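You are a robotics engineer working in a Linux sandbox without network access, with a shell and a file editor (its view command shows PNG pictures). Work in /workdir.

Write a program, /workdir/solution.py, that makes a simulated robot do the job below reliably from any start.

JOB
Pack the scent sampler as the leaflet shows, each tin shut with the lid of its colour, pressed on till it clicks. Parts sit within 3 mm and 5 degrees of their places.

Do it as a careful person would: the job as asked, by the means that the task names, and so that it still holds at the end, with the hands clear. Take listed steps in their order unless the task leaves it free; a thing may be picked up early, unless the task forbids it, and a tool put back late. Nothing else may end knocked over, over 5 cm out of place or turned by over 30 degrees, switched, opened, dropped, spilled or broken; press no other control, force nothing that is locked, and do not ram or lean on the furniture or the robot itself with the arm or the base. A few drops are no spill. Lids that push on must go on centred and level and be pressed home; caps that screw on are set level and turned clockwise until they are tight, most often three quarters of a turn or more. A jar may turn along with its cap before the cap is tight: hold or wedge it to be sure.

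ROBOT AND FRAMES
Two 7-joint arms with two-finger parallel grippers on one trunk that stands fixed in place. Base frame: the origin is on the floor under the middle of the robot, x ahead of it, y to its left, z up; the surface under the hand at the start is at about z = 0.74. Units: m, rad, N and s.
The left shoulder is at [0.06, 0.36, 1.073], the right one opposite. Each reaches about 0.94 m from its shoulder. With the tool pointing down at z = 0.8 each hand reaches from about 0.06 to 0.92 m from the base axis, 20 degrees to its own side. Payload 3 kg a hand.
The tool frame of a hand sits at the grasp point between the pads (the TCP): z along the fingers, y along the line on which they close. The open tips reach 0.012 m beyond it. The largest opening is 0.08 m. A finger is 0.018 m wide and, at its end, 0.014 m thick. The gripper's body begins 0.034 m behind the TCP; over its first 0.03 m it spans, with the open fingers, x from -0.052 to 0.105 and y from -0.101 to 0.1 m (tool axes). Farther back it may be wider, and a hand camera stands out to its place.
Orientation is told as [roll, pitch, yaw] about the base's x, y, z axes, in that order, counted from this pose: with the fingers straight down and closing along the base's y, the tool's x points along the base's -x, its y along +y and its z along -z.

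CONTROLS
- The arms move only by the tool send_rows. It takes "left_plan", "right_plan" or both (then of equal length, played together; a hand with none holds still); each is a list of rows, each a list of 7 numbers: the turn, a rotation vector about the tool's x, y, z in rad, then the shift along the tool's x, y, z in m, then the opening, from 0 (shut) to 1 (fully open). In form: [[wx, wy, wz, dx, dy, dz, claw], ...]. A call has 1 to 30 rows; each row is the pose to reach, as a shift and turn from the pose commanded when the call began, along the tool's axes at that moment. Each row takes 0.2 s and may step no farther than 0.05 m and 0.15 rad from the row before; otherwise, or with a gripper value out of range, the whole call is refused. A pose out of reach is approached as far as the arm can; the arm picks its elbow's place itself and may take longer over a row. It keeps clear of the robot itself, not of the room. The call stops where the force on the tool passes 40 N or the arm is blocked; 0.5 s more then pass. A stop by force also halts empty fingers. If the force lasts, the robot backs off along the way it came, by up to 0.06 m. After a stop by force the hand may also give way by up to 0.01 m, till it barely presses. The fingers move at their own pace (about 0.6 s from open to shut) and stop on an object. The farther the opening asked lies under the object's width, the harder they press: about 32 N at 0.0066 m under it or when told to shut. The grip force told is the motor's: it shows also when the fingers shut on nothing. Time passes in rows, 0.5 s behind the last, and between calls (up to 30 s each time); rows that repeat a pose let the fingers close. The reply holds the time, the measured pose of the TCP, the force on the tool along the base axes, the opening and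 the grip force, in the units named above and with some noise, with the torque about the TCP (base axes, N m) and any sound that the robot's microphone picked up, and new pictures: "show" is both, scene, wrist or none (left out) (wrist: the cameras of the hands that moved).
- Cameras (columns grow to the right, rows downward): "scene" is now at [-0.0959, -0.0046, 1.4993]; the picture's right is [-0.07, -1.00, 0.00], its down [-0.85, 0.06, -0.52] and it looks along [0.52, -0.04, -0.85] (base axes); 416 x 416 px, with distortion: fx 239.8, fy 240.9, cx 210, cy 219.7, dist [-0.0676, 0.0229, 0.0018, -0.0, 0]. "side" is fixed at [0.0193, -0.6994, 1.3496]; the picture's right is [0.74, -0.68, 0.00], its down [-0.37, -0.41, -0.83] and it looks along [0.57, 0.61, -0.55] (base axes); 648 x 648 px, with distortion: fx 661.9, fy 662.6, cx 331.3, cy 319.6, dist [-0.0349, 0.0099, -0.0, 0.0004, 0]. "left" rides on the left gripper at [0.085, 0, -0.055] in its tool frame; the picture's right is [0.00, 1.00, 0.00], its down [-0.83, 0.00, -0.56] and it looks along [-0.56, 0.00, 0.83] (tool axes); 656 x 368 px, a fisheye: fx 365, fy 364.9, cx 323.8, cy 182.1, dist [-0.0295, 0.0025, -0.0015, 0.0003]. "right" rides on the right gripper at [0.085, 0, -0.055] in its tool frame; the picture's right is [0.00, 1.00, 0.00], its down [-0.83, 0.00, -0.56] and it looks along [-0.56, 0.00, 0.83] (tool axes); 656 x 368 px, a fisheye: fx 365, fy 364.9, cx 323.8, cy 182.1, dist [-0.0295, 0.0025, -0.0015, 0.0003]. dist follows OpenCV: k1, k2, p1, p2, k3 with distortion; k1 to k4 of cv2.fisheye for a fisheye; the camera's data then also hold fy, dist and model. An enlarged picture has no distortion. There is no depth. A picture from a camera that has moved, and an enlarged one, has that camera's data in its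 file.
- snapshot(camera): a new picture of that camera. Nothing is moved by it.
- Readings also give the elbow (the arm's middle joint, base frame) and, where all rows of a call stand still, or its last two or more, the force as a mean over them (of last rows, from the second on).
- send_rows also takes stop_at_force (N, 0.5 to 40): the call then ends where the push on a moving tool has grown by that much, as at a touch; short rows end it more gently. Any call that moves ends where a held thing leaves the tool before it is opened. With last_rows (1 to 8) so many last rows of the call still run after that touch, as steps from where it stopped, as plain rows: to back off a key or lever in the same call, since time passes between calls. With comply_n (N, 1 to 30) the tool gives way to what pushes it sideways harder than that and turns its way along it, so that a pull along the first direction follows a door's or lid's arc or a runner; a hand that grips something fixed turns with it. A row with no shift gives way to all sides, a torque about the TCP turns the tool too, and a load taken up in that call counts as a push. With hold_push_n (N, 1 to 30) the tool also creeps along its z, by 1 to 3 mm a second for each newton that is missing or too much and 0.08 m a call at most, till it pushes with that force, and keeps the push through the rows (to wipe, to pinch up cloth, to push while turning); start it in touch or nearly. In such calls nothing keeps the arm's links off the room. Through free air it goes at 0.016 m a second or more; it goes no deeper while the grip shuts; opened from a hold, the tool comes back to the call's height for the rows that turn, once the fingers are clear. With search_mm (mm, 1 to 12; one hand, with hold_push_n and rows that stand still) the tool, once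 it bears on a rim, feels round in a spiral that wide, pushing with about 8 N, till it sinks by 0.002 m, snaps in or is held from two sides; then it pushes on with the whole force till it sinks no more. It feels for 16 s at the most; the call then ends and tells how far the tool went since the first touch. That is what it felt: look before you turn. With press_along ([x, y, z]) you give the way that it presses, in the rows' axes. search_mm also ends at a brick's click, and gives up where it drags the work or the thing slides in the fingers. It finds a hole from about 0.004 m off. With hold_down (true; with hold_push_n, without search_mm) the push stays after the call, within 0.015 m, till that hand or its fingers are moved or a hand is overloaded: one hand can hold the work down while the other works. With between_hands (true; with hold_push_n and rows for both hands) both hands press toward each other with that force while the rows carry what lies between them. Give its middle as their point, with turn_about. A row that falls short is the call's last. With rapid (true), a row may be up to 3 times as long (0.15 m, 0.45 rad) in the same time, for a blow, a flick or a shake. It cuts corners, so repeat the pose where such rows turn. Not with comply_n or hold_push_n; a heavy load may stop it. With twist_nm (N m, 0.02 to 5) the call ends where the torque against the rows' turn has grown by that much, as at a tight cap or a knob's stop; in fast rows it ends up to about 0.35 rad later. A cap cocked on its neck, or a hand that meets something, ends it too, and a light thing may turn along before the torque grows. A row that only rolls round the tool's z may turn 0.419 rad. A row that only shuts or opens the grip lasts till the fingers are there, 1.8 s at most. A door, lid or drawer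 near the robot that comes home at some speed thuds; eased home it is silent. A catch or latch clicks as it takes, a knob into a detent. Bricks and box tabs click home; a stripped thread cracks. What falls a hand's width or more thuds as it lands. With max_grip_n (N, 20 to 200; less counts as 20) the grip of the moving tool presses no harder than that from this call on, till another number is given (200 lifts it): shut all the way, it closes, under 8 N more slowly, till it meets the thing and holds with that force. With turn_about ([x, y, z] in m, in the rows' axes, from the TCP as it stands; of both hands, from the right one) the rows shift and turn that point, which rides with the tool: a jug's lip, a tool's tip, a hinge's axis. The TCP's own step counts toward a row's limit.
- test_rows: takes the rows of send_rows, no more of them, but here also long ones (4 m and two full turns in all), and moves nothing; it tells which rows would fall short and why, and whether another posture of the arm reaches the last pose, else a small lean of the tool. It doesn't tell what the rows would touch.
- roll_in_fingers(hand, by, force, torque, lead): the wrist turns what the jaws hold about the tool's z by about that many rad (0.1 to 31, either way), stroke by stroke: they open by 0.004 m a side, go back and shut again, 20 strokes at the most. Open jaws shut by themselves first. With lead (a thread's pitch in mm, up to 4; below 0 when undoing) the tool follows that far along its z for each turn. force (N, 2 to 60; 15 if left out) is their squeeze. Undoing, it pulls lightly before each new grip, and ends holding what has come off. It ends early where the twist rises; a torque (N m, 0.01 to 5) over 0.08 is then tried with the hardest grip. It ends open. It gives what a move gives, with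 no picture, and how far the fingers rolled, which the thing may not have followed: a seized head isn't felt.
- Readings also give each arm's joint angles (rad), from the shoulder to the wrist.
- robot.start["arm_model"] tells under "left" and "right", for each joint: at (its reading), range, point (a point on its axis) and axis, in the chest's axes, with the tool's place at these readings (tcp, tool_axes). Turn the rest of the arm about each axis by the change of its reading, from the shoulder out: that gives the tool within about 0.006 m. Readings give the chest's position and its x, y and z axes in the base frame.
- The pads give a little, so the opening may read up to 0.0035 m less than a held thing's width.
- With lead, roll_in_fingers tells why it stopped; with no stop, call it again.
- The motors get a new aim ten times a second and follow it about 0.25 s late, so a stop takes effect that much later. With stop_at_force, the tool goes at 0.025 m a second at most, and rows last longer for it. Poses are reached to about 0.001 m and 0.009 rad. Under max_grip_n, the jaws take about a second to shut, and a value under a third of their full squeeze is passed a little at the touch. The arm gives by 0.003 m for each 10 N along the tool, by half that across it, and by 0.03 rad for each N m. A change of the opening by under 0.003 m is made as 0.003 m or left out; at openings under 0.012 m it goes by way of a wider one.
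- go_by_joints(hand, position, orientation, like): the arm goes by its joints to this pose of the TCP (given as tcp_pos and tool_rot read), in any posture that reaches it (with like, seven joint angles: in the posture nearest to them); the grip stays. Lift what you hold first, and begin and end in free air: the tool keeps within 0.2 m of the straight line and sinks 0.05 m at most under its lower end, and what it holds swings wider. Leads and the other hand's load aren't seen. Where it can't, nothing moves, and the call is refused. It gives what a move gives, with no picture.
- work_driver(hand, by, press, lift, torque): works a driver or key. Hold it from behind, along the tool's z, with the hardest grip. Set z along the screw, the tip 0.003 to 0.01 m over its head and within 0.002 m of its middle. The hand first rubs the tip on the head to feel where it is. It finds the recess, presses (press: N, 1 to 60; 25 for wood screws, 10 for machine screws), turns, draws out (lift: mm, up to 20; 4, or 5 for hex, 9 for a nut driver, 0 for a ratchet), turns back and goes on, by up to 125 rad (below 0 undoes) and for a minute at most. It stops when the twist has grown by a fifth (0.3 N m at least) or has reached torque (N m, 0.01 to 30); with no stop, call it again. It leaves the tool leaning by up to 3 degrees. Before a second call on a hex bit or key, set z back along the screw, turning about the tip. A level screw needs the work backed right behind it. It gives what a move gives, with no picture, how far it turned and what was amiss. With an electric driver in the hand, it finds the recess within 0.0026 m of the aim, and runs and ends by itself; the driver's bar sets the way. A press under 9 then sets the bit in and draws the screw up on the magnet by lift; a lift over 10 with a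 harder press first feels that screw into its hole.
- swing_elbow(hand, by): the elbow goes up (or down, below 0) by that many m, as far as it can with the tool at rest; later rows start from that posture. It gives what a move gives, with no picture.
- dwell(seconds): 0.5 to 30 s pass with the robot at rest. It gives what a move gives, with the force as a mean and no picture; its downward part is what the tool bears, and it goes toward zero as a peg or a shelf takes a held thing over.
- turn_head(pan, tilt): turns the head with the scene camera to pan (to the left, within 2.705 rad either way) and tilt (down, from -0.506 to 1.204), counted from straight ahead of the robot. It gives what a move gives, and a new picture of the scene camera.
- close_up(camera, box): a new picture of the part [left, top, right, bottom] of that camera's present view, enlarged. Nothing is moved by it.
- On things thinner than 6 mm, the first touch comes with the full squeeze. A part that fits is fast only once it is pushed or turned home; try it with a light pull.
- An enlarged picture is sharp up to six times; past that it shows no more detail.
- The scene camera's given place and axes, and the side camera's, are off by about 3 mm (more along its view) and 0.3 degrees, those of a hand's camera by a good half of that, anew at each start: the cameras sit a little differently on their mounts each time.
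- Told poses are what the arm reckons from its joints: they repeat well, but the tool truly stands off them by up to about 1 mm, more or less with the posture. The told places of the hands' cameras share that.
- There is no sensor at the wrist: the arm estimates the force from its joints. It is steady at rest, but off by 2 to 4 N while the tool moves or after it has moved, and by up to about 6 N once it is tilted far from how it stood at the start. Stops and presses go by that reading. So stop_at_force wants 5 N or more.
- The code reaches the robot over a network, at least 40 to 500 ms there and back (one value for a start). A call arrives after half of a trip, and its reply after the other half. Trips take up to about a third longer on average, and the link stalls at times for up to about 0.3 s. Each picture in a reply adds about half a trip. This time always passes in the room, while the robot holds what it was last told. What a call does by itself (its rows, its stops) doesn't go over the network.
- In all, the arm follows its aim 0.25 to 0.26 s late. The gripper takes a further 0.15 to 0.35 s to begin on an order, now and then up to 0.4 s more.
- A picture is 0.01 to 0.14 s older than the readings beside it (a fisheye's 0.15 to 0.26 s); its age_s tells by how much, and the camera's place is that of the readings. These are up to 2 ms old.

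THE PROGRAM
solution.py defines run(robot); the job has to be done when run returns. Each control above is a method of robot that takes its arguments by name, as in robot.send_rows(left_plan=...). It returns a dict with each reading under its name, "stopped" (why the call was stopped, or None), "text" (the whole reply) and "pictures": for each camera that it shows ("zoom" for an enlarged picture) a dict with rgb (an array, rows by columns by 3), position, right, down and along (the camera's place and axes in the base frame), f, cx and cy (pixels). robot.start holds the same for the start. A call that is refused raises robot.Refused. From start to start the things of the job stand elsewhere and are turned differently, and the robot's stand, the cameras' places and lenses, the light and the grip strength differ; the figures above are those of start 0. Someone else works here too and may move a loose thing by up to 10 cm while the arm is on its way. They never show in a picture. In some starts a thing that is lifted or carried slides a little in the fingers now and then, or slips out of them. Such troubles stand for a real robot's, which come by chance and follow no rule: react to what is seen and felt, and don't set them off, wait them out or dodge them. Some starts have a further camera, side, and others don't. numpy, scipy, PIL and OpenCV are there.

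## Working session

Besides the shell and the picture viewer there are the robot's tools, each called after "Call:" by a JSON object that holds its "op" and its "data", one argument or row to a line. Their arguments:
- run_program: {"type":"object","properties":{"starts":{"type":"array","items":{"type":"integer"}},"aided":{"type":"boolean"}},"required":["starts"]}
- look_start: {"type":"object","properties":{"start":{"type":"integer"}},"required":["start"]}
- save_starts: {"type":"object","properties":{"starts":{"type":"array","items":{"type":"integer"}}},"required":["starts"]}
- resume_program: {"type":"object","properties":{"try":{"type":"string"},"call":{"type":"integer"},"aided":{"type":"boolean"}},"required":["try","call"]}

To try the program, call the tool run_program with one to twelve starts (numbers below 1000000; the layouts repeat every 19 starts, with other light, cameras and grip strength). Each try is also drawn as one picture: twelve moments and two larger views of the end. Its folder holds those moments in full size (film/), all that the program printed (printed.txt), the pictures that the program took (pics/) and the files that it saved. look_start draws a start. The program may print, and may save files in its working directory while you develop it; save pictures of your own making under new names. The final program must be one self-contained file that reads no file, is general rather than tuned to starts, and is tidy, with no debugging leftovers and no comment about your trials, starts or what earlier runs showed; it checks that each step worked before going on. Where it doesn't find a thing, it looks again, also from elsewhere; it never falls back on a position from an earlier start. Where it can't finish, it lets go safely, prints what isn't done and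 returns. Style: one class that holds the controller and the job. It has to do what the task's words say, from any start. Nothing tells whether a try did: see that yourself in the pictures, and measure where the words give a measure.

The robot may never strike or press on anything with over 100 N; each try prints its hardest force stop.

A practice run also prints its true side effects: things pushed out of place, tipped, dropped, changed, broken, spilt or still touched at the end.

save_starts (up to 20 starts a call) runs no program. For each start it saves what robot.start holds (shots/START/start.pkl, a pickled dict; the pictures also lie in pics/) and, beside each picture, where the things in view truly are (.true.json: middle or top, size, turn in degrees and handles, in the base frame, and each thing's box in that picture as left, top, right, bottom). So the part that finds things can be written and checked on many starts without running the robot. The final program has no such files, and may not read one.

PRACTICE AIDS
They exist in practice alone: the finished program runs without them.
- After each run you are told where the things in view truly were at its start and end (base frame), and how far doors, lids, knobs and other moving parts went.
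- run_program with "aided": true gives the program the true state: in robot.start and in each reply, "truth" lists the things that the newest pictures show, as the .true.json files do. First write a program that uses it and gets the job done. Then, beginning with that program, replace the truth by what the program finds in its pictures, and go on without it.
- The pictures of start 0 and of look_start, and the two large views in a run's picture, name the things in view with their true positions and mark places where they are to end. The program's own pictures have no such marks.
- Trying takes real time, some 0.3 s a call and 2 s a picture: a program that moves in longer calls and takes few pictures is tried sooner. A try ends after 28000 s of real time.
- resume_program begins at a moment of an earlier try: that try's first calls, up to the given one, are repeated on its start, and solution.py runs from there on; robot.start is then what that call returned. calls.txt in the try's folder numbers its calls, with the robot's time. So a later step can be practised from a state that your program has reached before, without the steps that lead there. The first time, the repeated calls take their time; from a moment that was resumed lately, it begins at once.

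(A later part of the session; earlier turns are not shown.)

View /workdir/v/a.png

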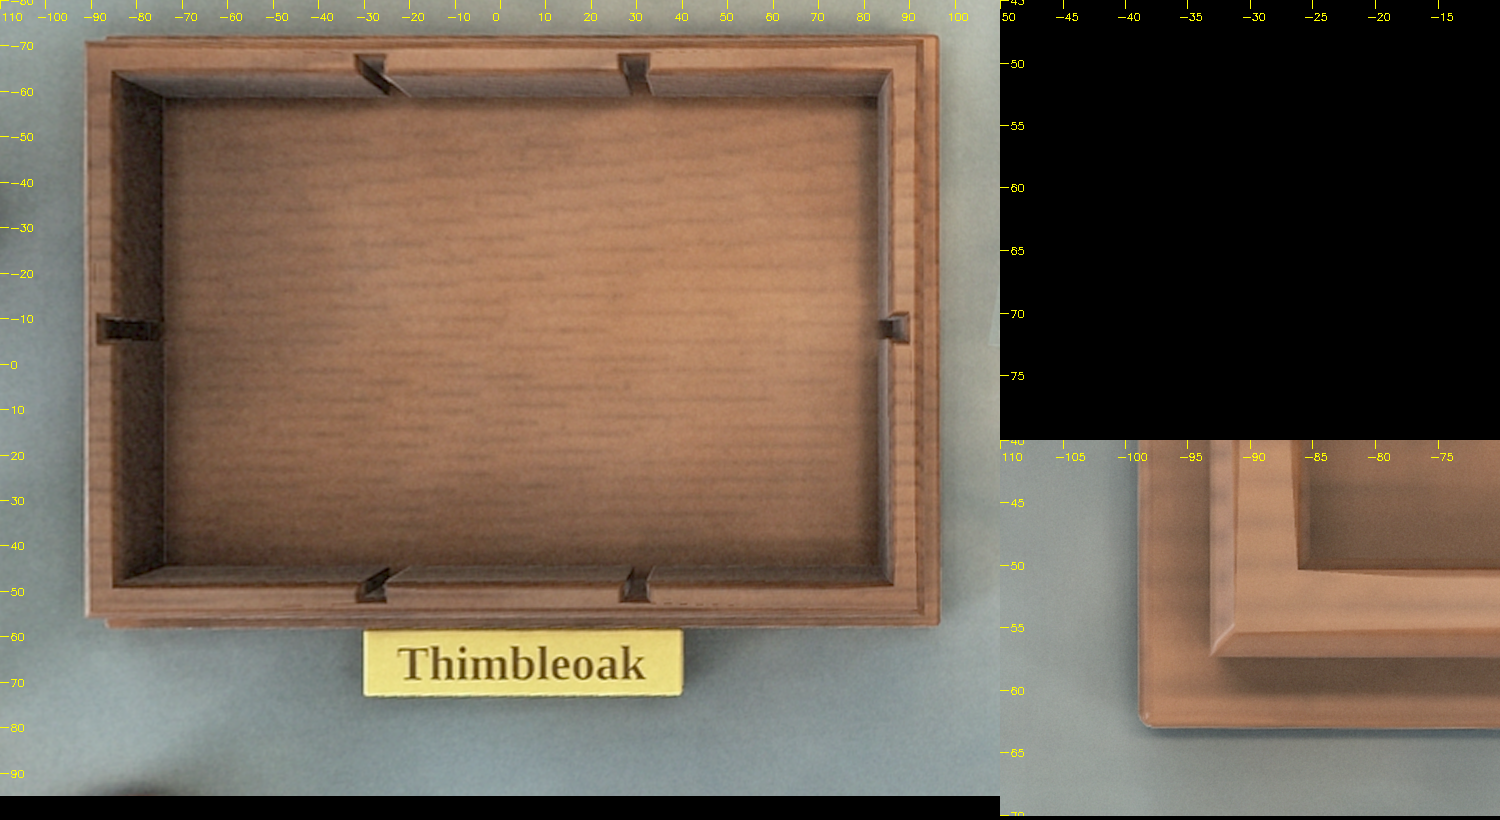

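```bash
cd /workdir; cat > solution.py <<'E'
import numpy as np, time
from scipy.spatial.transform import Rotation as Rot
R0=np.diag([-1.,1,-1])
def ori(yaw,pitch=0,roll=0): return Rot.from_euler('xyz',[roll,pitch,yaw]).as_matrix()@R0
class A:
    def __init__(s,robot): s.robot=robot; s.r=robot.start; s.cmd={h:s.pose(h) for h in('left','right')}; s.f=open('log.txt','w')
    def pose(s,h): return np.array(s.r[h+'_tcp_pos']),Rot.from_euler('xyz',s.r[h+'_tool_rot']).as_matrix()@R0
    def rep(s,h,tag):
        p,R=s.cmd[h]; p1,R1=s.pose(h); print(tag,'%.1f'%s.r['t'],np.round((p1-p)*1000,1),np.round(1000*Rot.from_matrix(R1@R.T).as_rotvec()).astype(int),s.r[h+'_ft_force'],file=s.f)
    def move(s,h,p,R,claw=1,step=0.04,hold=0,**kw):
        p0,Ra=s.cmd[h]; d=Ra.T@(np.array(p)-p0); w=Rot.from_matrix(Ra.T@R).as_rotvec()
        n=int(max(1,np.ceil(np.linalg.norm(d)/step),np.ceil(np.linalg.norm(w)/0.13)))
        rows=[[*(w*k/n),*(d*k/n),claw] for k in range(1,n+1)]; rows+=rows[-1:]*hold
        s.r=s.robot.send_rows(**{h+'_plan':[[float(x) for x in r] for r in rows]},**kw)
        s.cmd[h]=(np.array(p,float),R); s.rep(h,'move')
def run(robot):
    a=A(robot); h='right'
    for p,y in(([0.5,-0.3,0.95],1.57),([0.6,-0.1,0.9],0.5),([0.7,-0.1,0.95],-1.0)):
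        a.move(h,p,ori(y))
        for k in range(3): a.r=robot.dwell(seconds=0.7); a.rep(h,'dwell')
        for k in range(2): a.move(h,p,ori(y),hold=2)
        for k in range(1,5): a.move(h,np.array(p)+[0.0005*k,0,0],ori(y))
        a.move(h,np.array(p)+[0.002,0,-0.004],ori(y),step=0.001)
        a.move(h,np.array(p)+[0.002,0,-0.024],ori(y),step=0.003)
        a.move(h,np.array(p)+[0.002,0,-0.044],ori(y),step=0.003,stop_at_force=8)
    a.f.close()
E
```

```text
(no output)
```

Call:
{"op": "run_program", "data": {
  "starts": [1]
}}

```text
start 1: the program ran to its end; ended at 53 s after 39 calls; force stops 0; side effects: none; picture: runs/006_start1/film.png
truly, at the start (base frame, m): sampler case middle [0.571, -0.076, 0.767], turned -180.0 degrees; long divider middle [0.543, -0.312, 0.769], turned -90.0 degrees; short divider middle [0.463, -0.312, 0.769], turned -90.0 degrees; short divider middle [0.503, -0.312, 0.769], turned -90.0 degrees; pink tin middle [0.588, 0.303, 0.77], turned -90.0 degrees; green tin middle [0.588, 0.218, 0.77], turned -90.0 degrees; orange tin middle [0.694, 0.305, 0.77], turned 134.0 degrees; purple tin middle [0.691, 0.218, 0.77], turned -94.0 degrees; match pot middle [0.62, 0.117, 0.772], turned -88.0 degrees; snuffer bell middle [0.711, 0.111, 0.772], turned 177.0 degrees; case cover middle [0.733, -0.386, 0.785], turned 102.0 degrees; pink lid middle [0.526, 0.138, 0.757], turned -90.0 degrees; green lid middle [0.483, 0.308, 0.757], turned -90.0 degrees; orange lid middle [0.523, 0.054, 0.757], turned 156.0 degrees; purple lid middle [0.483, 0.223, 0.757], turned -90.0 degrees; divider stand middle [0.503, -0.312, 0.758], turned -90.0 degrees
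truly, at the end (base frame, m): sampler case middle [0.571, -0.076, 0.767], turned -180.0 degrees; long divider middle [0.543, -0.312, 0.769], turned -90.0 degrees; short divider middle [0.463, -0.312, 0.769], turned -90.0 degrees; short divider middle [0.503, -0.312, 0.769], turned -90.0 degrees; pink tin middle [0.588, 0.303, 0.77], turned -90.0 degrees; green tin middle [0.588, 0.218, 0.77], turned -90.0 degrees; orange tin middle [0.694, 0.305, 0.77], turned 134.0 degrees; purple tin middle [0.691, 0.218, 0.77], turned -94.0 degrees; match pot middle [0.62, 0.117, 0.772], turned -88.0 degrees; snuffer bell middle [0.711, 0.111, 0.772], turned 177.0 degrees; case cover middle [0.733, -0.386, 0.785], turned 102.0 degrees; pink lid middle [0.526, 0.138, 0.757], turned -90.0 degrees; green lid middle [0.483, 0.308, 0.757], turned -90.0 degrees; orange lid middle [0.523, 0.054, 0.757], turned 156.0 degrees; purple lid middle [0.483, 0.223, 0.757], turned -90.0 degrees; sampler board middle [0.583, -0.042, 0.746], turned -90.0 degrees
```

```bash
cd /workdir; cat > aided.py <<'E'
import numpy as np, time
from scipy.spatial.transform import Rotation as Rot
R0=np.diag([-1.,1,-1])
CAMP=np.array([0.085,0,-0.055]); CR=np.array([0,1.,0]); CD=np.array([-0.826,0,-0.5637]); CA=np.array([-0.5637,0,0.826])
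def ori(yaw,pitch=0,roll=0): return Rot.from_euler('xyz',[roll,pitch,yaw]).as_matrix()@R0
def wrap(a,per=2*np.pi): return (a+per/2)%per-per/2
class A:
    def __init__(s,robot):
        s.robot=robot; s.r=robot.start; s.cmd={h:s.pose(h) for h in('left','right')}; s.f=open('log.txt','w',buffering=1); s.claw={'left':1,'right':1}; s.T={}; s.note(s.r)
    def note(s,r):
        sh=[]
        for t in r.get('truth') or []:
            if t['name']=='short divider': sh.append(t)
            else: s.T[t['name']]=t
        if sh: s.T['short']=sh
    def log(s,*a): print(*a,file=s.f)
    def pose(s,h): return np.array(s.r[h+'_tcp_pos']),Rot.from_euler('xyz',s.r[h+'_tool_rot']).as_matrix()@R0
    def rep(s,h,tag):
        p,R=s.cmd[h]; p1,R1=s.pose(h)
        ex=[l for l in s.r['text'].split('\n') if not l.startswith(('t:','left','right','chest','head'))]
        if tag or ex or s.r['stopped']: s.log('  ',tag,'%.1f'%s.r['t'],p1,np.round((p1-p)*1000,1),np.round(1000*Rot.from_matrix(R1@R.T).as_rotvec()).astype(int),s.r[h+'_ft_force'],s.r[h+'_finger_gap'],s.r[h+'_finger_force'],s.r['stopped'],ex)
    def move(s,h,p=None,R=None,gap=None,step=0.04,hold=0,tag='',**kw):
        p0,Ra=s.cmd[h]
        if p is None: p=p0
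        if R is None: R=Ra
        if gap is not None: s.claw[h]=gap/0.08
        d=Ra.T@(np.array(p)-p0); w=Rot.from_matrix(Ra.T@R).as_rotvec()
        n=int(max(1,np.ceil(np.linalg.norm(d)/step),np.ceil(np.linalg.norm(w)/0.13)))
        rows=[[*(w*k/n),*(d*k/n),s.claw[h]] for k in range(1,n+1)]; rows+=rows[-1:]*hold
        s.r=s.robot.send_rows(**{h+'_plan':[[float(x) for x in r] for r in rows]},**kw); s.note(s.r)
        s.cmd[h]=(np.array(p,float),R); s.rep(h,tag)
        if s.r['stopped'] or 'hold_push_n' in kw or np.linalg.norm(s.pose(h)[0]-p)>0.004: s.cmd[h]=(s.pose(h)[0],R)
    def up(s,h,z,**k): p=s.cmd[h][0].copy(); p[2]=z; s.move(h,p,**k)
    def zoom(s,h,X,half):
        p,R=s.pose(h); d=R.T@(np.array(X)-p)-CAMP; x,y,z=d@CR,d@CD,d@CA
        r=np.hypot(x,y); th=np.arctan2(r,z); td=th*(1-0.0295*th**2); u,v=324+365*td*x/r,182+365*td*y/r
        u=np.clip(u,half,656-half); v=np.clip(v,half,368-half)
        r=s.robot.close_up(camera=h,box=[int(u-half),int(v-half),int(u+half),int(v+half)]); s.note(r)
    def snap(s,h): s.note(s.robot.snapshot(camera=h))
    def cell(s,u,v):
        t=s.T['sampler case']; a=np.radians(t['yaw']); U=np.array([np.cos(a),np.sin(a),0]); V=np.array([-np.sin(a),np.cos(a),0])
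        return np.array([*t['centre'][:2],0])+U*u+V*(v+0.008),a
    def st(s,n): t=s.T[n]; s.log('  true',n,t['centre'],t['yaw'],t['tilt'],t['foot_top_z'])
def run(robot):
    a=A(robot); Z=lambda z:np.array([0,0,z])
    a.move('left',[0.45,0.4,1.0],ori(0)); h='right'
    a.move(h,a.cell(0,0)[0]+Z(0.95),ori(0),show='wrist')
    for k,(u,da) in enumerate(((0,0),(-0.029,np.pi/2),(0.029,np.pi/2))):
        a.log('divider',k)
        L=a.T['long divider'] if k==0 else None
        if k==0: L0=np.array(L['centre'])
        c=L0-[0.04*k,0,0]; y=np.pi/2; R=ori(y); off=0.015 if k==0 else -0.016
        g=np.array([c[0],c[1],0])+R[:,0]*off
        a.move(h,g+Z(0.84),R,gap=0.02,show='wrist'); a.up(h,0.7815,step=0.02,tag='down'); a.move(h,gap=0,tag='grip')
        a.up(h,0.85,step=0.02,show='wrist')
        p,yaw=a.cell(u,0); y=wrap(yaw+da-0.8,np.pi)+0.8; R=ori(y)
        a.move(h,p+R[:,0]*off+Z(0.85),R,show='wrist'); p,yaw=a.cell(u,0); y=wrap(yaw+da-0.8,np.pi)+0.8; R=ori(y)
        a.move(h,p+R[:,0]*off+Z(0.809),R,step=0.02,tag='hover',show='wrist'); a.zoom(h,p+Z(0.79),184)
        a.up(h,0.778,step=0.003,stop_at_force=8,tag='insert',show='wrist'); a.move(h,gap=0.02); a.up(h,0.88,show='wrist')
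        a.st('long divider'); a.log([(t['centre'],t['yaw'],t['tilt']) for t in a.T['short']]); a.st('sampler case')
    a.move(h,[0.45,-0.42,1.0],ori(0)); h='left'
    plan={'purple':(-0.058,0.029),'orange':(0.058,0.029),'green':(0.058,-0.029),'pink':(-0.058,-0.029)}
    def carry(name,uv,zg,zh,zd,gap,da=np.pi/2):
        a.log(name); y=wrap(a.cell(0,0)[1]+da,np.pi); R=ori(y)
        c=np.array([*a.T[name]['centre'][:2],0]); a.move(h,c+Z(0.87),R,gap=gap,show='wrist'); a.zoom(h,c+Z(0.77),100)
        c=np.array([*a.T[name]['centre'][:2],0]); a.move(h,c+Z(0.83),R); a.up(h,zg,step=0.015,tag='down'); a.move(h,gap=0,tag='grip'); a.up(h,zh+0.03,step=0.02,show='wrist')
        p,_=a.cell(*uv); a.move(h,p+Z(zh+0.03),show='wrist'); p,_=a.cell(*uv); a.move(h,p+Z(zh),step=0.02,tag='hover',show='wrist'); a.zoom(h,p+Z(0.79),184)
        a.up(h,zd,step=0.003,stop_at_force=6,tag='set'); return p
    for col,uv in plan.items():
        carry(col+' tin',uv,0.791,0.825,0.79,0.07); a.move(h,gap=0.06); a.up(h,0.87,show='wrist'); a.st(col+' tin')
    for k,(col,uv) in enumerate(plan.items()):
        p=carry(col+' lid',uv,0.766,0.815,0.795,0.07); a.snap(h); a.st(col+' lid'); a.move(h,gap=0.066); a.up(h,0.83,show='wrist'); a.st(col+' lid')
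        a.move(h,gap=0); a.up(h,0.80,step=0.003,stop_at_force=6,tag='touch'); a.move(h,hold=8,hold_push_n=28,tag='press'); a.up(h,0.87,show='wrist'); a.st(col+' lid'); a.st(col+' tin')
    carry('match pot',(0,-0.029),0.788,0.835,0.79,0.065,0); a.move(h,gap=0.056); a.up(h,0.87,show='wrist'); a.st('match pot')
    carry('snuffer bell',(0,0.029),0.792,0.845,0.79,0.03,0); a.move(h,gap=0.025); a.up(h,0.87,show='wrist'); a.st('snuffer bell')
    a.move(h,[0.45,0.4,1.0],ori(0)); h='right'
    t=a.T['case cover']; c=np.array([*t['centre'][:2],0]); y=wrap(np.radians(t['yaw'])+np.pi/8,np.pi/4); rel=y-np.radians(t['yaw'])
    a.move(h,c+Z(0.9),ori(y),gap=0.04,show='wrist'); a.up(h,0.817,step=0.02); a.move(h,gap=0,tag='grip'); a.up(h,0.89,step=0.02,show='wrist')
    p,yaw=a.cell(0,0); y=wrap(yaw+rel,np.pi); a.move(h,p+Z(0.89),ori(y),show='wrist'); a.up(h,0.852,step=0.01,show='wrist',tag='hover'); a.zoom(h,p+Z(0.79),184)
    a.up(h,0.815,step=0.003,stop_at_force=6,tag='set'); a.move(h,gap=0.04); a.up(h,0.95,show='wrist'); a.st('case cover'); a.zoom(h,p+Z(0.79),184)
E
cp aided.py solution.py
```

```text
(no output)
```

Call:
{"op": "run_program", "data": {
  "starts": [7],
  "aided": true
}}

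```text
start 7: the program ran to its end; ended at 329 s after 185 calls; force stops 0; side effects: none; picture: runs/007_start7/film.png
truly, at the start (base frame, m): sampler case middle [0.615, -0.042, 0.767], turned -90.0 degrees; long divider middle [0.543, -0.312, 0.769], turned -90.0 degrees; short divider middle [0.463, -0.312, 0.769], turned -90.0 degrees; short divider middle [0.503, -0.312, 0.769], turned -90.0 degrees; pink tin middle [0.588, 0.303, 0.77], turned -90.0 degrees; green tin middle [0.588, 0.218, 0.77], turned -90.0 degrees; orange tin middle [0.678, 0.303, 0.77], turned -90.0 degrees; purple tin middle [0.704, 0.206, 0.77], turned 120.0 degrees; match pot middle [0.569, 0.112, 0.772], turned 57.0 degrees; snuffer bell middle [0.678, 0.128, 0.772], turned -90.0 degrees; case cover middle [0.74, -0.363, 0.787], turned 164.0 degrees; pink lid middle [0.483, 0.138, 0.757], turned -90.0 degrees; green lid middle [0.483, 0.308, 0.757], turned -90.0 degrees; orange lid middle [0.483, 0.053, 0.757], turned -90.0 degrees; purple lid middle [0.447, 0.224, 0.757], turned -148.0 degrees; sampler board middle [0.583, -0.042, 0.746], turned -90.0 degrees
truly, at the end (base frame, m): sampler case middle [0.616, -0.042, 0.767], turned -90.0 degrees; long divider middle [0.624, -0.042, 0.771], turned -90.0 degrees; short divider middle [0.623, -0.071, 0.771], turned -180.0 degrees; short divider middle [0.623, -0.013, 0.771], turned -180.0 degrees; pink tin middle [0.597, 0.016, 0.778], turned -90.0 degrees; green tin middle [0.596, -0.101, 0.778], turned -90.0 degrees; orange tin middle [0.654, -0.101, 0.778], turned -93.0 degrees; purple tin middle [0.653, 0.015, 0.778], turned 120.0 degrees; match pot middle [0.595, -0.042, 0.78], turned 57.0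 degrees; snuffer bell middle [0.653, -0.042, 0.78], turned -90.0 degrees; case cover middle [0.623, -0.041, 0.795], turned 90.0 degrees; pink lid middle [0.597, 0.016, 0.794], turned -90.0 degrees; green lid middle [0.596, -0.101, 0.794], turned -90.0 degrees; orange lid middle [0.654, -0.101, 0.794], turned -97.0 degrees; purple lid middle [0.653, 0.015, 0.794], turned -148.0 degrees; sampler board middle [0.583, -0.042, 0.746], turned -90.0 degrees
```

```bash
cd /workdir; cat runs/007*/log.txt | cut -c1-330
```

```text
divider 0
   down 9.1 [ 0.5435 -0.3273  0.7816] [ 0.5 -0.3  0.1] [ 3 -4  2] [1.1, 0.8, 0.0] 0.02 0.0 None []
   grip 10.5 [ 0.5433 -0.3273  0.7814] [ 0.3 -0.3 -0.1] [ 3 -4  2] [0.8, 0.7, -0.2] 0.0033 29.3 None []
   hover 16.4 [ 0.6232 -0.0568  0.8087] [ 0.2  0.2 -0.3] [ 0 -3  2] [1.0, -0.5, -0.2] 0.0033 28.9 None []
   insert 20.2 [ 0.6235 -0.0577  0.7831] [ 0.5 -0.7  5.1] [ 0 -2  2] [1.1, -0.3, 1.3] 0.0033 28.5 stopped in row 11 (right hand): the force on the tool changed by as much as was asked; the commanded pose now lies on the row's line, as far along as the tool got ["stopped in row 11 (right hand): the force on the tool changed by as
  true long divider [0.624, -0.042, 0.771] -90.0 0 [0.76, 0.782]
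[([0.465, -0.312, 0.769], -90.0, 0), ([0.504, -0.312, 0.769], -90.0, 0)]
  true sampler case [0.615, -0.042, 0.767] -90.0 0 [0.752, 0.782]
divider 1
   down 27.1 [ 0.5028 -0.2954  0.7813] [-0.2  0.6 -0.2] [ 2 -2  2] [0.6, -0.6, 0.5] 0.0204 0.1 None []
   grip 28.5 [ 0.5028 -0.2955  0.7813] [-0.2  0.5 -0.2] [ 2 -2  0] [0.6, -0.8, 0.5] 0.0033 29.3 None []
   hover 35.3 [ 0.6389 -0.0122  0.8092] [-0.1  0.8  0.2] [-1 -2  3] [-0.2, -0.7, 0.8] 0.0033 28.8 None []
   insert 39.0 [ 0.6398 -0.0128  0.7844] [0.8 0.2 6.4] [-3  2  3] [1.1, -0.6, 1.2] 0.0033 29.4 stopped in row 11 (right hand): the force on the tool changed by as much as was asked; the commanded pose now lies on the row's line, as far along as the tool got ["stopped in row 11 (right hand): the force on the tool changed by as mu
  true long divider [0.623, -0.042, 0.771] -90.0 0 [0.76, 0.782]
[([0.464, -0.312, 0.769], -90.0, 0), ([0.623, -0.013, 0.771], -180.0, 0)]
  true sampler case [0.615, -0.042, 0.767] -90.0 0 [0.752, 0.782]
divider 2
   down 47.2 [ 0.4614 -0.2959  0.7812] [-1.6  0.1 -0.3] [-4  2  2] [1.7, -0.1, -0.5] 0.0204 0.0 None []
   grip 48.4 [ 0.4614 -0.2961  0.7814] [-1.6 -0.1 -0.1] [-4  2  2] [1.3, -0.4, -0.4] 0.0033 29.1 None []
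   hover 55.2 [ 0.6382 -0.0713  0.8092] [-0.8 -0.3  0.2] [-1 -5  3] [-0.1, -1.2, 0.4] 0.0033 28.7 None []
   insert 59.0 [ 0.6384 -0.0711  0.7831] [-0.6 -0.1  5.1] [-1 -4  3] [0.6, -0.1, 0.7] 0.0033 29.2 stopped in row 11 (right hand): the force on the tool changed by as much as was asked; the commanded pose now lies on the row's line, as far along as the tool got ["stopped in row 11 (right hand): the force on the tool changed by as
  true long divider [0.623, -0.042, 0.771] -90.0 0 [0.76, 0.782]
[([0.622, -0.071, 0.771], -180.0, 0), ([0.622, -0.013, 0.771], -180.0, 0)]
  true sampler case [0.615, -0.042, 0.767] -90.0 0 [0.752, 0.782]
purple tin
   down 71.3 [0.7037 0.2056 0.7909] [-0.3 -0.4 -0.1] [0 0 0] [-0.6, 0.1, -1.0] 0.0699 0.1 None []
   grip 73.2 [0.7035 0.2059 0.7906] [-0.5 -0.1 -0.4] [0 0 0] [-0.5, 0.1, -1.0] 0.0466 29.1 None []
   hover 78.2 [0.6518 0.0154 0.8253] [-0.2 -0.6  0.3] [0 0 0] [0.8, 1.4, -0.7] 0.0466 29.0 None []
   set 81.9 [0.6525 0.0157 0.7985] [ 0.5 -0.3  8.5] [0 0 0] [-0.5, 1.8, -1.2] 0.0466 29.1 stopped in row 11 (left hand): the force on the tool changed by as much as was asked; the commanded pose now lies on the row's line, as far along as the tool got ["stopped in row 11 (left hand): the force on the tool changed by as much as w
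  true purple tin [0.653, 0.016, 0.778] 120.0 0 [0.76, 0.796]
orange tin
   down 90.2 [0.6776 0.303  0.7914] [-0.4  0.   0.4] [0 0 0] [1.2, -1.3, -1.7] 0.0696 0.0 None []
   grip 92.1 [0.6774 0.3031 0.7912] [-0.6  0.1  0.2] [0 0 0] [1.0, -1.4, -2.1] 0.047 29.6 None []
   hover 98.3 [ 0.651  -0.1004  0.8244] [-1.  -0.4 -0.6] [0 0 0] [0.2, 0.3, 0.2] 0.047 28.4 None []
   set 102.1 [ 0.6513 -0.1002  0.8003] [-0.7 -0.2 10.3] [0 0 0] [0.1, 1.9, 0.4] 0.047 28.2 stopped in row 11 (left hand): the force on the tool changed by as much as was asked; the commanded pose now lies on the row's line, as far along as the tool got ["stopped in row 11 (left hand): the force on the tool changed by as much as 
  true orange tin [0.652, -0.1, 0.778] -93.0 0 [0.76, 0.796]
green tin
   down 112.1 [0.5881 0.218  0.7915] [0.1 0.  0.5] [ 0 -2  0] [-0.8, 0.9, 0.4] 0.0699 0.1 None []
   grip 114.2 [0.5878 0.2182 0.7912] [-0.2  0.2  0.2] [0 0 0] [-0.8, 0.5, -0.1] 0.047 29.3 None []
   hover 120.0 [ 0.5934 -0.0999  0.8253] [-0.6  0.1  0.3] [ 0 -2  0] [-0.5, 1.1, 0.0] 0.047 29.3 None []
   set 123.7 [ 0.5937 -0.1     0.7989] [-0.3  0.   8.9] [2 0 0] [1.2, -0.8, 0.2] 0.047 28.6 stopped in row 11 (left hand): the force on the tool changed by as much as was asked; the commanded pose now lies on the row's line, as far along as the tool got ["stopped in row 11 (left hand): the force on the tool changed by as much as
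  true green tin [0.594, -0.1, 0.778] -90.0 0 [0.76, 0.796]
pink tin
   down 134.3 [0.5888 0.3031 0.7919] [0.8 0.1 0.9] [0 0 0] [-0.2, 0.9, -2.2] 0.0699 0.1 None []
   grip 136.2 [0.5883 0.3032 0.7921] [0.3 0.2 1.1] [ 2 -2  0] [0.4, 2.2, -2.2] 0.047 29.1 None []
   hover 141.8 [0.5942 0.0159 0.8257] [ 0.2 -0.1  0.7] [ 0 -2  0] [-0.6, -0.1, -2.6] 0.047 29.4 None []
   set 145.5 [0.5941 0.016  0.7997] [0.1 0.  9.7] [ 2 -2  0] [1.5, 2.2, -1.3] 0.047 28.8 stopped in row 11 (left hand): the force on the tool changed by as much as was asked; the commanded pose now lies on the row's line, as far along as the tool got ["stopped in row 11 (left hand): the force on the tool changed by as much as wa
  true pink tin [0.593, 0.016, 0.778] -90.0 0 [0.76, 0.796]
purple lid
   down 155.8 [0.4473 0.2234 0.7665] [ 0.3 -0.6  0.5] [ 2 -2  0] [-0.7, 0.5, -2.1] 0.0699 0.0 None []
   grip 157.9 [0.4475 0.2238 0.7661] [ 0.5 -0.2  0.1] [ 2 -2  0] [-0.3, -0.3, -2.0] 0.0522 28.9 None []
   hover 163.5 [0.6522 0.0159 0.8149] [ 0.2 -0.1 -0.1] [ 2 -2  0] [-0.4, -0.2, 0.5] 0.0522 29.1 None []
   set 166.3 [0.6527 0.0156 0.804 ] [ 0.7 -0.4  9. ] [ 2 -2  0] [-0.3, -1.6, 0.1] 0.0522 29.5 stopped in row 7 (left hand): the force on the tool changed by as much as was asked; the commanded pose now lies on the row's line, as far along as the tool got ["stopped in row 7 (left hand): the force on the tool changed by as much as
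  true purple lid [0.652, 0.016, 0.796] -148.0 0 [0.79, 0.801]
  true purple lid [0.652, 0.016, 0.796] -148.0 0 [0.79, 0.801]
   touch 173.5 [0.6525 0.0158 0.8127] [-0.2  0.2 12.7] [ 2 -2  0] [-0.9, 1.9, 0.1] 0.0 20.8 stopped in row 7 (left hand): the force on the tool changed by as much as was asked; the commanded pose now lies on the row's line, as far along as the tool got ["stopped in row 7 (left hand): the force on the tool changed by as much as w
   press 176.1 [0.6542 0.0152 0.811 ] [ 1.7 -0.6 -1.7] [-2 -7  0] [-6.5, 5.1, 27.4] 0.0 22.2 None ['heard: snap']
  true purple lid [0.653, 0.015, 0.794] -147.0 0 [0.789, 0.8]
  true purple tin [0.653, 0.015, 0.778] 120.0 0 [0.76, 0.796]
orange lid
   down 183.0 [0.4833 0.0524 0.7669] [ 0.3 -0.6  0.9] [ 0 -2  2] [-0.4, 0.4, -1.9] 0.0696 0.0 None []
   grip 185.0 [0.4832 0.0527 0.7669] [ 0.2 -0.3  0.9] [ 2 -2  2] [-0.5, 0.3, -2.2] 0.0522 29.1 None []
   hover 190.3 [ 0.6522 -0.0998  0.8163] [0.2 0.2 1.3] [ 0 -2  2] [-1.1, -1.9, -0.5] 0.0522 28.2 None []
   set 193.0 [ 0.6526 -0.1006  0.8054] [ 0.6 -0.6 10.4] [ 2 -2  2] [-0.5, 0.3, 0.5] 0.0522 27.8 stopped in row 6 (left hand): the force on the tool changed by as much as was asked; the commanded pose now lies on the row's line, as far along as the tool got ["stopped in row 6 (left hand): the force on the tool changed by as much 
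  true orange lid [0.652, -0.1, 0.796] -97.0 0 [0.79, 0.801]
  true orange lid [0.652, -0.1, 0.796] -97.0 0 [0.79, 0.801]
   touch 200.5 [ 0.6521 -0.1004  0.8129] [-0.5  0.2 12.9] [ 2 -2  2] [1.0, 0.2, -3.0] 0.0 22.3 stopped in row 9 (left hand): the force on the tool changed by as much as was asked; the commanded pose now lies on the row's line, as far along as the tool got ["stopped in row 9 (left hand): the force on the tool changed by as much a
   press 203.2 [ 0.6538 -0.1018  0.8106] [ 1.7 -1.4 -2.3] [-5 -7  2] [-7.5, 6.6, 28.5] 0.0 23.0 None ['heard: snap']
  true orange lid [0.653, -0.101, 0.794] -97.0 0 [0.789, 0.8]
  true orange tin [0.653, -0.101, 0.778] -93.0 0 [0.76, 0.796]
green lid
   down 211.4 [0.4831 0.3076 0.767 ] [ 0.1 -0.4  1. ] [0 3 0] [0.9, 1.1, -0.6] 0.0699 0.1 None []
   grip 213.3 [0.4831 0.3077 0.7672] [ 0.1 -0.3  1.2] [0 3 0] [0.9, 1.1, -0.7] 0.0522 28.7 None []
   hover 219.5 [ 0.5952 -0.1004  0.816 ] [ 0.2 -0.4  1. ] [0 3 0] [-1.5, -0.8, -0.7] 0.0522 29.1 None []
   set 222.3 [ 0.5952 -0.1008  0.8054] [ 0.2 -0.8 10.4] [0 2 0] [-2.5, 0.0, -1.5] 0.0522 28.8 stopped in row 6 (left hand): the force on the tool changed by as much as was asked; the commanded pose now lies on the row's line, as far along as the tool got ["stopped in row 6 (left hand): the force on the tool changed by as much as
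  true green lid [0.595, -0.101, 0.796] -90.0 1 [0.79, 0.801]
  true green lid [0.595, -0.101, 0.796] -90.0 0 [0.79, 0.801]
   touch 229.7 [ 0.5954 -0.1005  0.8126] [ 0.2  0.3 12.6] [0 3 0] [0.2, 0.1, 0.7] 0.0 22.6 stopped in row 8 (left hand): the force on the tool changed by as much as was asked; the commanded pose now lies on the row's line, as far along as the tool got ["stopped in row 8 (left hand): the force on the tool changed by as much as wa
   press 232.3 [ 0.597  -0.1021  0.8109] [ 1.6 -1.6 -1.7] [-5 -2  0] [-6.3, 5.2, 26.9] 0.0 22.7 None ['heard: snap']
  true green lid [0.596, -0.101, 0.794] -90.0 0 [0.789, 0.8]
  true green tin [0.596, -0.101, 0.778] -90.0 0 [0.76, 0.796]
pink lid
   down 241.2 [0.4828 0.1386 0.7664] [-0.2  0.6  0.4] [ 0  4 -2] [-0.3, 0.0, -1.2] 0.0696 0.0 None []
   grip 243.1 [0.4827 0.1386 0.7665] [-0.3  0.6  0.5] [ 0  2 -2] [-0.1, -0.1, -1.1] 0.0522 28.5 None []
   hover 248.1 [0.595  0.016  0.8154] [0.  0.  0.4] [ 0  2 -2] [-0.2, -1.1, -1.8] 0.0522 28.7 None []
   set 250.8 [0.5957 0.0155 0.8048] [ 0.7 -0.5  9.8] [ 0  2 -2] [-0.8, -0.8, -2.6] 0.0522 28.6 stopped in row 6 (left hand): the force on the tool changed by as much as was asked; the commanded pose now lies on the row's line, as far along as the tool got ["stopped in row 6 (left hand): the force on the tool changed by as much a
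  true pink lid [0.596, 0.016, 0.796] -90.0 1 [0.79, 0.801]
  true pink lid [0.596, 0.017, 0.796] -90.0 0 [0.79, 0.801]
   touch 258.6 [0.5958 0.0156 0.813 ] [ 0.1  0.1 13. ] [ 0  2 -2] [0.9, 0.6, -2.6] 0.0 21.1 stopped in row 9 (left hand): the force on the tool changed by as much as was asked; the commanded pose now lies on the row's line, as far along as the tool got ["stopped in row 9 (left hand): the force on the tool changed by as much as w
   press 261.2 [0.5965 0.0147 0.8111] [ 0.7 -0.9 -1.9] [-4 -5 -2] [-5.8, 5.5, 26.6] 0.0 21.5 None ['heard: snap']
  true pink lid [0.597, 0.016, 0.794] -90.0 0 [0.789, 0.8]
  true pink tin [0.597, 0.016, 0.778] -90.0 0 [0.76, 0.796]
match pot
   down 269.3 [0.5687 0.111  0.7877] [-0.3 -1.  -0.3] [2 2 0] [1.1, 0.1, -0.9] 0.0655 0.0 None []
   grip 271.3 [0.5687 0.1111 0.7877] [-0.3 -0.9 -0.3] [2 2 0] [0.8, 0.4, -1.0] 0.0437 29.3 None []
   hover 276.1 [ 0.5949 -0.0429  0.835 ] [-0.1 -0.9  0. ] [ 2  2 -2] [0.6, 0.9, -3.2] 0.0437 28.8 None []
   set 280.5 [ 0.5951 -0.043   0.7957] [ 0.1 -1.   5.7] [2 2 0] [-2.3, -0.7, -1.9] 0.0437 28.4 stopped in row 15 (left hand): the force on the tool changed by as much as was asked; the commanded pose now lies on the row's line, as far along as the tool got ["stopped in row 15 (left hand): the force on the tool changed by as much
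  true match pot [0.596, -0.042, 0.78] 57.0 0 [0.76, 0.8]
snuffer bell
   down 289.8 [0.678  0.1279 0.7918] [ 0.  -0.1 -0.2] [1 2 0] [0.7, 0.4, -0.2] 0.0296 0.1 None []
   grip 291.2 [0.678  0.1289 0.7917] [ 0.   0.9 -0.3] [1 2 0] [0.6, 0.6, -0.1] 0.0115 29.4 None []
   hover 296.5 [ 0.6531 -0.0415  0.8445] [ 0.1  0.5 -0.5] [1 2 0] [-0.1, -0.4, -3.0] 0.0115 29.2 None []
   set 301.5 [ 0.6532 -0.0413  0.7996] [0.2 0.7 9.6] [1 2 0] [-1.1, 0.5, -1.2] 0.0115 29.5 stopped in row 18 (left hand): the force on the tool changed by as much as was asked; the commanded pose now lies on the row's line, as far along as the tool got ["stopped in row 18 (left hand): the force on the tool changed by as much as 
  true snuffer bell [0.653, -0.042, 0.78] -90.0 0 [0.76, 0.8]
   grip 314.6 [ 0.7389 -0.3612  0.8177] [-1.1  1.8  0.7] [ 0 -2  2] [1.0, -1.9, 1.7] 0.0237 29.1 None []
   hover 321.1 [ 0.6217 -0.0407  0.8523] [-2.3  1.3  0.3] [ 0 -5  2] [1.4, -0.5, -0.8] 0.0237 28.8 None []
   set 324.9 [ 0.6224 -0.0414  0.8267] [-1.6  0.6 11.7] [ 1 -3  7] [-0.2, -2.4, -2.1] 0.0237 29.0 stopped in row 11 (right hand): the force on the tool changed by as much as was asked; the commanded pose now lies on the row's line, as far along as the tool got ["stopped in row 11 (right hand): the force on the tool changed by as
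  true case cover [0.623, -0.041, 0.795] 90.0 0 [0.76, 0.831]
```

```bash
cd /workdir; python3 - <<'E'
s=open('aided.py').read()
s=s.replace("if not l.startswith(('t:','left','right','chest','head'))]","if not l.startswith(('t:','left','right','chest','head','stopped'))]")
s=s.replace("s.r['stopped'],ex)","(s.r['stopped'] or '').replace('the force on the tool changed by as much as was asked','F').split('; the commanded')[0],ex)")
s=s.replace("a.move(h,p+Z(zh),step=0.02,tag='hover',show='wrist');","a.move(h,p+Z(zh),step=0.02,tag='hover',show='wrist'); a.st(name);")
open('aided.py','w').write(s); open('solution.py','w').write(s)
E
```

```text
(no output)
```

Call:
{"op": "run_program", "data": {
  "starts": [26,45,64,83,102,121],
  "aided": true
}}

```text
start 26: the program ran to its end; ended at 379 s after 185 calls; force stops 0; side effects: none; picture: runs/008_start26/film.png
truly, at the start (base frame, m): sampler case middle [0.615, -0.042, 0.767], turned -90.0 degrees; long divider middle [0.543, -0.312, 0.769], turned -90.0 degrees; short divider middle [0.463, -0.312, 0.769], turned -90.0 degrees; short divider middle [0.503, -0.312, 0.769], turned -90.0 degrees; pink tin middle [0.588, 0.303, 0.77], turned -90.0 degrees; green tin middle [0.588, 0.218, 0.77], turned -90.0 degrees; orange tin middle [0.678, 0.303, 0.77], turned -90.0 degrees; purple tin middle [0.704, 0.206, 0.77], turned 120.0 degrees; match pot middle [0.569, 0.112, 0.772], turned 57.0 degrees; snuffer bell middle [0.678, 0.128, 0.772], turned -90.0 degrees; case cover middle [0.74, -0.363, 0.787], turned 164.0 degrees; pink lid middle [0.483, 0.138, 0.757], turned -90.0 degrees; green lid middle [0.483, 0.308, 0.757], turned -90.0 degrees; orange lid middle [0.483, 0.053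, 0.757], turned -90.0 degrees; purple lid middle [0.447, 0.224, 0.757], turned -148.0 degrees; divider stand middle [0.503, -0.312, 0.758], turned -90.0 degrees
truly, at the end (base frame, m): sampler case middle [0.616, -0.042, 0.767], turned -90.0 degrees; long divider middle [0.623, -0.042, 0.771], turned -90.0 degrees; short divider middle [0.623, -0.071, 0.771], turned -180.0 degrees; short divider middle [0.623, -0.013, 0.771], turned 180.0 degrees; pink tin middle [0.596, 0.014, 0.778], turned -90.0 degrees; green tin middle [0.597, -0.102, 0.778], turned -90.0 degrees; orange tin middle [0.654, -0.102, 0.778], turned -90.0 degrees; purple tin middle [0.654, 0.015, 0.778], turned 120.0 degrees; match pot middle [0.595, -0.042, 0.78], turned 57.0 degrees; snuffer bell middle [0.652, -0.042, 0.78], turned -90.0 degrees; case cover middle [0.624, -0.041, 0.795], turned 90.0 degrees; pink lid middle [0.596, 0.014, 0.794], turned -90.0 degrees; green lid middle [0.597, -0.102, 0.794], turned -90.0 degrees; orange lid middle [0.654, -0.102, 0.794], turned -90.0 degrees; purple lid middle [0.654, 0.015, 0.794], turned -148.0 degrees; sampler board middle [0.583, -0.042, 0.746], turned -90.0 degrees

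start 45: the program ran to its end; ended at 302 s after 185 calls; force stops 0; side effects: none; picture: runs/008_start45/film.png
truly, at the start (base frame, m): sampler case middle [0.615, -0.042, 0.767], turned -90.0 degrees; long divider middle [0.543, -0.312, 0.769], turned -90.0 degrees; short divider middle [0.463, -0.312, 0.769], turned -90.0 degrees; short divider middle [0.503, -0.312, 0.769], turned -90.0 degrees; pink tin middle [0.588, 0.303, 0.77], turned -90.0 degrees; green tin middle [0.588, 0.218, 0.77], turned -90.0 degrees; orange tin middle [0.678, 0.303, 0.77], turned -90.0 degrees; purple tin middle [0.704, 0.206, 0.77], turned 120.0 degrees; match pot middle [0.569, 0.112, 0.772], turned 57.0 degrees; snuffer bell middle [0.678, 0.128, 0.772], turned -90.0 degrees; case cover middle [0.74, -0.363, 0.787], turned 164.0 degrees; pink lid middle [0.483, 0.138, 0.757], turned -90.0 degrees; green lid middle [0.483, 0.308, 0.757], turned -90.0 degrees; orange lid middle [0.483, 0.053, 0.757], turned -90.0 degrees; purple lid middle [0.447, 0.224, 0.757], turned -148.0 degrees; divider stand middle [0.503, -0.312, 0.758], turned -90.0 degrees
truly, at the end (base frame, m): sampler case middle [0.616, -0.043, 0.767], turned -90.0 degrees; long divider middle [0.624, -0.043, 0.771], turned -90.0 degrees; short divider middle [0.624, -0.072, 0.771], turned 180.0 degrees; short divider middle [0.625, -0.014, 0.771], turned 180.0 degrees; pink tin middle [0.596, 0.013, 0.778], turned -90.0 degrees; green tin middle [0.595, -0.102, 0.778], turned -90.0 degrees; orange tin middle [0.653, -0.103, 0.778], turned -90.0 degrees; purple tin middle [0.654, 0.013, 0.778], turned 120.0 degrees; match pot middle [0.595, -0.044, 0.78], turned 57.0 degrees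; snuffer bell middle [0.653, -0.044, 0.78], turned -90.0 degrees; case cover middle [0.624, -0.043, 0.795], turned 90.0 degrees; pink lid middle [0.596, 0.013, 0.794], turned -90.0 degrees; green lid middle [0.595, -0.102, 0.794], turned -90.0 degrees; orange lid middle [0.653, -0.103, 0.794], turned -90.0 degrees; purple lid middle [0.654, 0.013, 0.794], turned -148.0 degrees; sampler board middle [0.583, -0.042, 0.746], turned -90.0 degrees

start 64: the program ran to its end; ended at 304 s after 185 calls; force stops 0; side effects: none; picture: runs/008_start64/film.png
truly, at the start (base frame, m): sampler case middle [0.615, -0.042, 0.767], turned -90.0 degrees; long divider middle [0.543, -0.312, 0.769], turned -90.0 degrees; short divider middle [0.463, -0.312, 0.769], turned -90.0 degrees; short divider middle [0.503, -0.312, 0.769], turned -90.0 degrees; pink tin middle [0.588, 0.303, 0.77], turned -90.0 degrees; green tin middle [0.588, 0.218, 0.77], turned -90.0 degrees; orange tin middle [0.678, 0.303, 0.77], turned -90.0 degrees; purple tin middle [0.704, 0.206, 0.77], turned 120.0 degrees; match pot middle [0.569, 0.112, 0.772], turned 57.0 degrees; snuffer bell middle [0.678, 0.128, 0.772], turned -90.0 degrees; case cover middle [0.74, -0.363, 0.787], turned 164.0 degrees; pink lid middle [0.483, 0.138, 0.757], turned -90.0 degrees; green lid middle [0.483, 0.308, 0.757], turned -90.0 degrees; orange lid middle [0.483, 0.053, 0.757], turned -90.0 degrees; purple lid middle [0.447, 0.224, 0.757], turned -148.0 degrees; divider stand middle [0.503, -0.312, 0.758], turned -90.0 degrees
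truly, at the end (base frame, m): sampler case middle [0.611, -0.053, 0.767], turned -87.0 degrees; long divider middle [0.583, -0.21, 0.81], turned -80.0 degrees; short divider middle [0.621, -0.081, 0.771], turned -177.0 degrees; short divider middle [0.617, -0.023, 0.771], turned -177.0 degrees; pink tin middle [0.589, 0.002, 0.778], turned -90.0 degrees; green tin middle [0.622, 0.147, 0.77], turned -93.0 degrees; orange tin middle [0.653, -0.11, 0.778], turned -87.0 degrees; purple tin middle [0.646, 0.006, 0.778], turned 123.0 degrees; match pot middle [0.591, -0.055, 0.78], turned 57.0 degrees; snuffer bell middle [0.648, -0.05, 0.78], turned -90.0 degrees; case cover middle [0.619, -0.052, 0.795], turned 93.0 degrees; pink lid middle [0.589, 0.002, 0.794], turned -90.0 degrees; green lid middle [0.599, -0.112, 0.765], turned -63.0 degrees; orange lid middle [0.653, -0.11, 0.794], turned -90.0 degrees; purple lid middle [0.646, 0.006, 0.794], turned -148.0 degrees; sampler board middle [0.583, -0.042, 0.746], turned -90.0 degrees

start 83: the program ran to its end; ended at 266 s after 185 calls; force stops 0; side effects: none; picture: runs/008_start83/film.png
truly, at the start (base frame, m): sampler case middle [0.615, -0.042, 0.767], turned -90.0 degrees; long divider middle [0.543, -0.312, 0.769], turned -90.0 degrees; short divider middle [0.463, -0.312, 0.769], turned -90.0 degrees; short divider middle [0.503, -0.312, 0.769], turned -90.0 degrees; pink tin middle [0.588, 0.303, 0.77], turned -90.0 degrees; green tin middle [0.588, 0.218, 0.77], turned -90.0 degrees; orange tin middle [0.678, 0.303, 0.77], turned -90.0 degrees; purple tin middle [0.704, 0.206, 0.77], turned 120.0 degrees; match pot middle [0.569, 0.112, 0.772], turned 57.0 degrees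; snuffer bell middle [0.678, 0.128, 0.772], turned -90.0 degrees; case cover middle [0.74, -0.363, 0.787], turned 164.0 degrees; pink lid middle [0.483, 0.138, 0.757], turned -90.0 degrees; green lid middle [0.483, 0.308, 0.757], turned -90.0 degrees; orange lid middle [0.483, 0.053, 0.757], turned -90.0 degrees; purple lid middle [0.447, 0.224, 0.757], turned -148.0 degrees; sampler board middle [0.583, -0.042, 0.746], turned -90.0 degrees
truly, at the end (base frame, m): sampler case middle [0.616, -0.043, 0.767], turned -90.0 degrees; long divider middle [0.624, -0.043, 0.771], turned -90.0 degrees; short divider middle [0.625, -0.072, 0.771], turned 180.0 degrees; short divider middle [0.625, -0.014, 0.771], turned 180.0 degrees; pink tin middle [0.596, 0.014, 0.778], turned -90.0 degrees; green tin middle [0.596, -0.101, 0.778], turned -90.0 degrees; orange tin middle [0.654, -0.101, 0.778], turned -90.0 degrees; purple tin middle [0.654, 0.014, 0.778], turned 120.0 degrees; match pot middle [0.595, -0.044, 0.78], turned 57.0 degrees; snuffer bell middle [0.652, -0.043, 0.78], turned -90.0 degrees; case cover middle [0.623, -0.042, 0.795], turned 90.0 degrees; pink lid middle [0.596, 0.014, 0.794], turned -90.0 degrees; green lid middle [0.596, -0.101, 0.794], turned -90.0 degrees; orange lid middle [0.654, -0.101, 0.794], turned -90.0 degrees; purple lid middle [0.654, 0.014, 0.794], turned -148.0 degrees; sampler board middle [0.583, -0.042, 0.746], turned -90.0 degrees

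start 102: the program ran to its end; ended at 298 s after 185 calls; force stops 0; side effects: none; picture: runs/008_start102/film.png
truly, at the start (base frame, m): sampler case middle [0.615, -0.042, 0.767], turned -90.0 degrees; long divider middle [0.543, -0.312, 0.769], turned -90.0 degrees; short divider middle [0.463, -0.312, 0.769], turned -90.0 degrees; short divider middle [0.503, -0.312, 0.769], turned -90.0 degrees; pink tin middle [0.588, 0.303, 0.77], turned -90.0 degrees; green tin middle [0.588, 0.218, 0.77], turned -90.0 degrees; orange tin middle [0.678, 0.303, 0.77], turned -90.0 degrees; purple tin middle [0.704, 0.206, 0.77], turned 120.0 degrees; match pot middle [0.569, 0.112, 0.772], turned 57.0 degrees; snuffer bell middle [0.678, 0.128, 0.772], turned -90.0 degrees; case cover middle [0.74, -0.363, 0.787], turned 164.0 degrees; pink lid middle [0.483, 0.138, 0.757], turned -90.0 degrees; green lid middle [0.483, 0.308, 0.757], turned -90.0 degrees; orange lid middle [0.483, 0.053, 0.757], turned -90.0 degrees; purple lid middle [0.447, 0.224, 0.757], turned -148.0 degrees; divider stand middle [0.503, -0.312, 0.758], turned -90.0 degrees
truly, at the end (base frame, m): sampler case middle [0.616, -0.042, 0.767], turned -90.0 degrees; long divider middle [0.624, -0.042, 0.771], turned -90.0 degrees; short divider middle [0.624, -0.071, 0.771], turned -180.0 degrees; short divider middle [0.624, -0.013, 0.771], turned 180.0 degrees; pink tin middle [0.597, 0.015, 0.778], turned -90.0 degrees; green tin middle [0.596, -0.102, 0.778], turned -91.0 degrees; orange tin middle [0.654, -0.101, 0.778], turned -90.0 degrees; purple tin middle [0.654, 0.014, 0.778], turned 120.0 degrees; match pot middle [0.595, -0.042, 0.78], turned 57.0 degrees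; snuffer bell middle [0.653, -0.042, 0.78], turned -90.0 degrees; case cover middle [0.623, -0.041, 0.795], turned 90.0 degrees; pink lid middle [0.597, 0.015, 0.794], turned -90.0 degrees; green lid middle [0.596, -0.102, 0.794], turned -90.0 degrees; orange lid middle [0.654, -0.101, 0.794], turned -90.0 degrees; purple lid middle [0.654, 0.014, 0.794], turned -148.0 degrees; sampler board middle [0.583, -0.042, 0.746], turned -90.0 degrees

start 121: the program ran to its end; ended at 290 s after 185 calls; force stops 0; side effects: none; picture: runs/008_start121/film.png
truly, at the start (base frame, m): sampler case middle [0.615, -0.042, 0.767], turned -90.0 degrees; long divider middle [0.543, -0.312, 0.769], turned -90.0 degrees; short divider middle [0.463, -0.312, 0.769], turned -90.0 degrees; short divider middle [0.503, -0.312, 0.769], turned -90.0 degrees; pink tin middle [0.588, 0.303, 0.77], turned -90.0 degrees; green tin middle [0.588, 0.218, 0.77], turned -90.0 degrees; orange tin middle [0.678, 0.303, 0.77], turned -90.0 degrees; purple tin middle [0.704, 0.206, 0.77], turned 120.0 degrees; match pot middle [0.569, 0.112, 0.772], turned 57.0 degrees; snuffer bell middle [0.678, 0.128, 0.772], turned -90.0 degrees; case cover middle [0.74, -0.363, 0.787], turned 164.0 degrees; pink lid middle [0.483, 0.138, 0.757], turned -90.0 degrees; green lid middle [0.483, 0.308, 0.757], turned -90.0 degrees; orange lid middle [0.483, 0.053, 0.757], turned -90.0 degrees; purple lid middle [0.447, 0.224, 0.757], turned -148.0 degrees; divider stand middle [0.503, -0.312, 0.758], turned -90.0 degrees
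truly, at the end (base frame, m): sampler case middle [0.601, -0.042, 0.767], turned -90.0 degrees; long divider middle [0.542, -0.311, 0.769], turned -90.0 degrees; short divider middle [0.609, -0.071, 0.771], turned -180.0 degrees; short divider middle [0.61, -0.013, 0.771], turned -180.0 degrees; pink tin middle [0.582, 0.014, 0.778], turned -89.0 degrees; green tin middle [0.581, -0.1, 0.778], turned -89.0 degrees; orange tin middle [0.639, -0.1, 0.778], turned -90.0 degrees; purple tin middle [0.639, 0.015, 0.778], turned 120.0 degrees; match pot middle [0.608, 0.114, 0.775], turned 91.0 degrees; snuffer bell middle [0.638, -0.042, 0.78], turned -90.0 degrees; case cover middle [0.608, -0.043, 0.795], turned 90.0 degrees; pink lid middle [0.582, 0.014, 0.794], turned -89.0 degrees; green lid middle [0.581, -0.1, 0.794], turned -90.0 degrees; orange lid middle [0.639, -0.1, 0.794], turned -90.0 degrees; purple lid middle [0.639, 0.015, 0.794], turned -148.0 degrees; sampler board middle [0.583, -0.042, 0.746], turned -90.0 degrees
```

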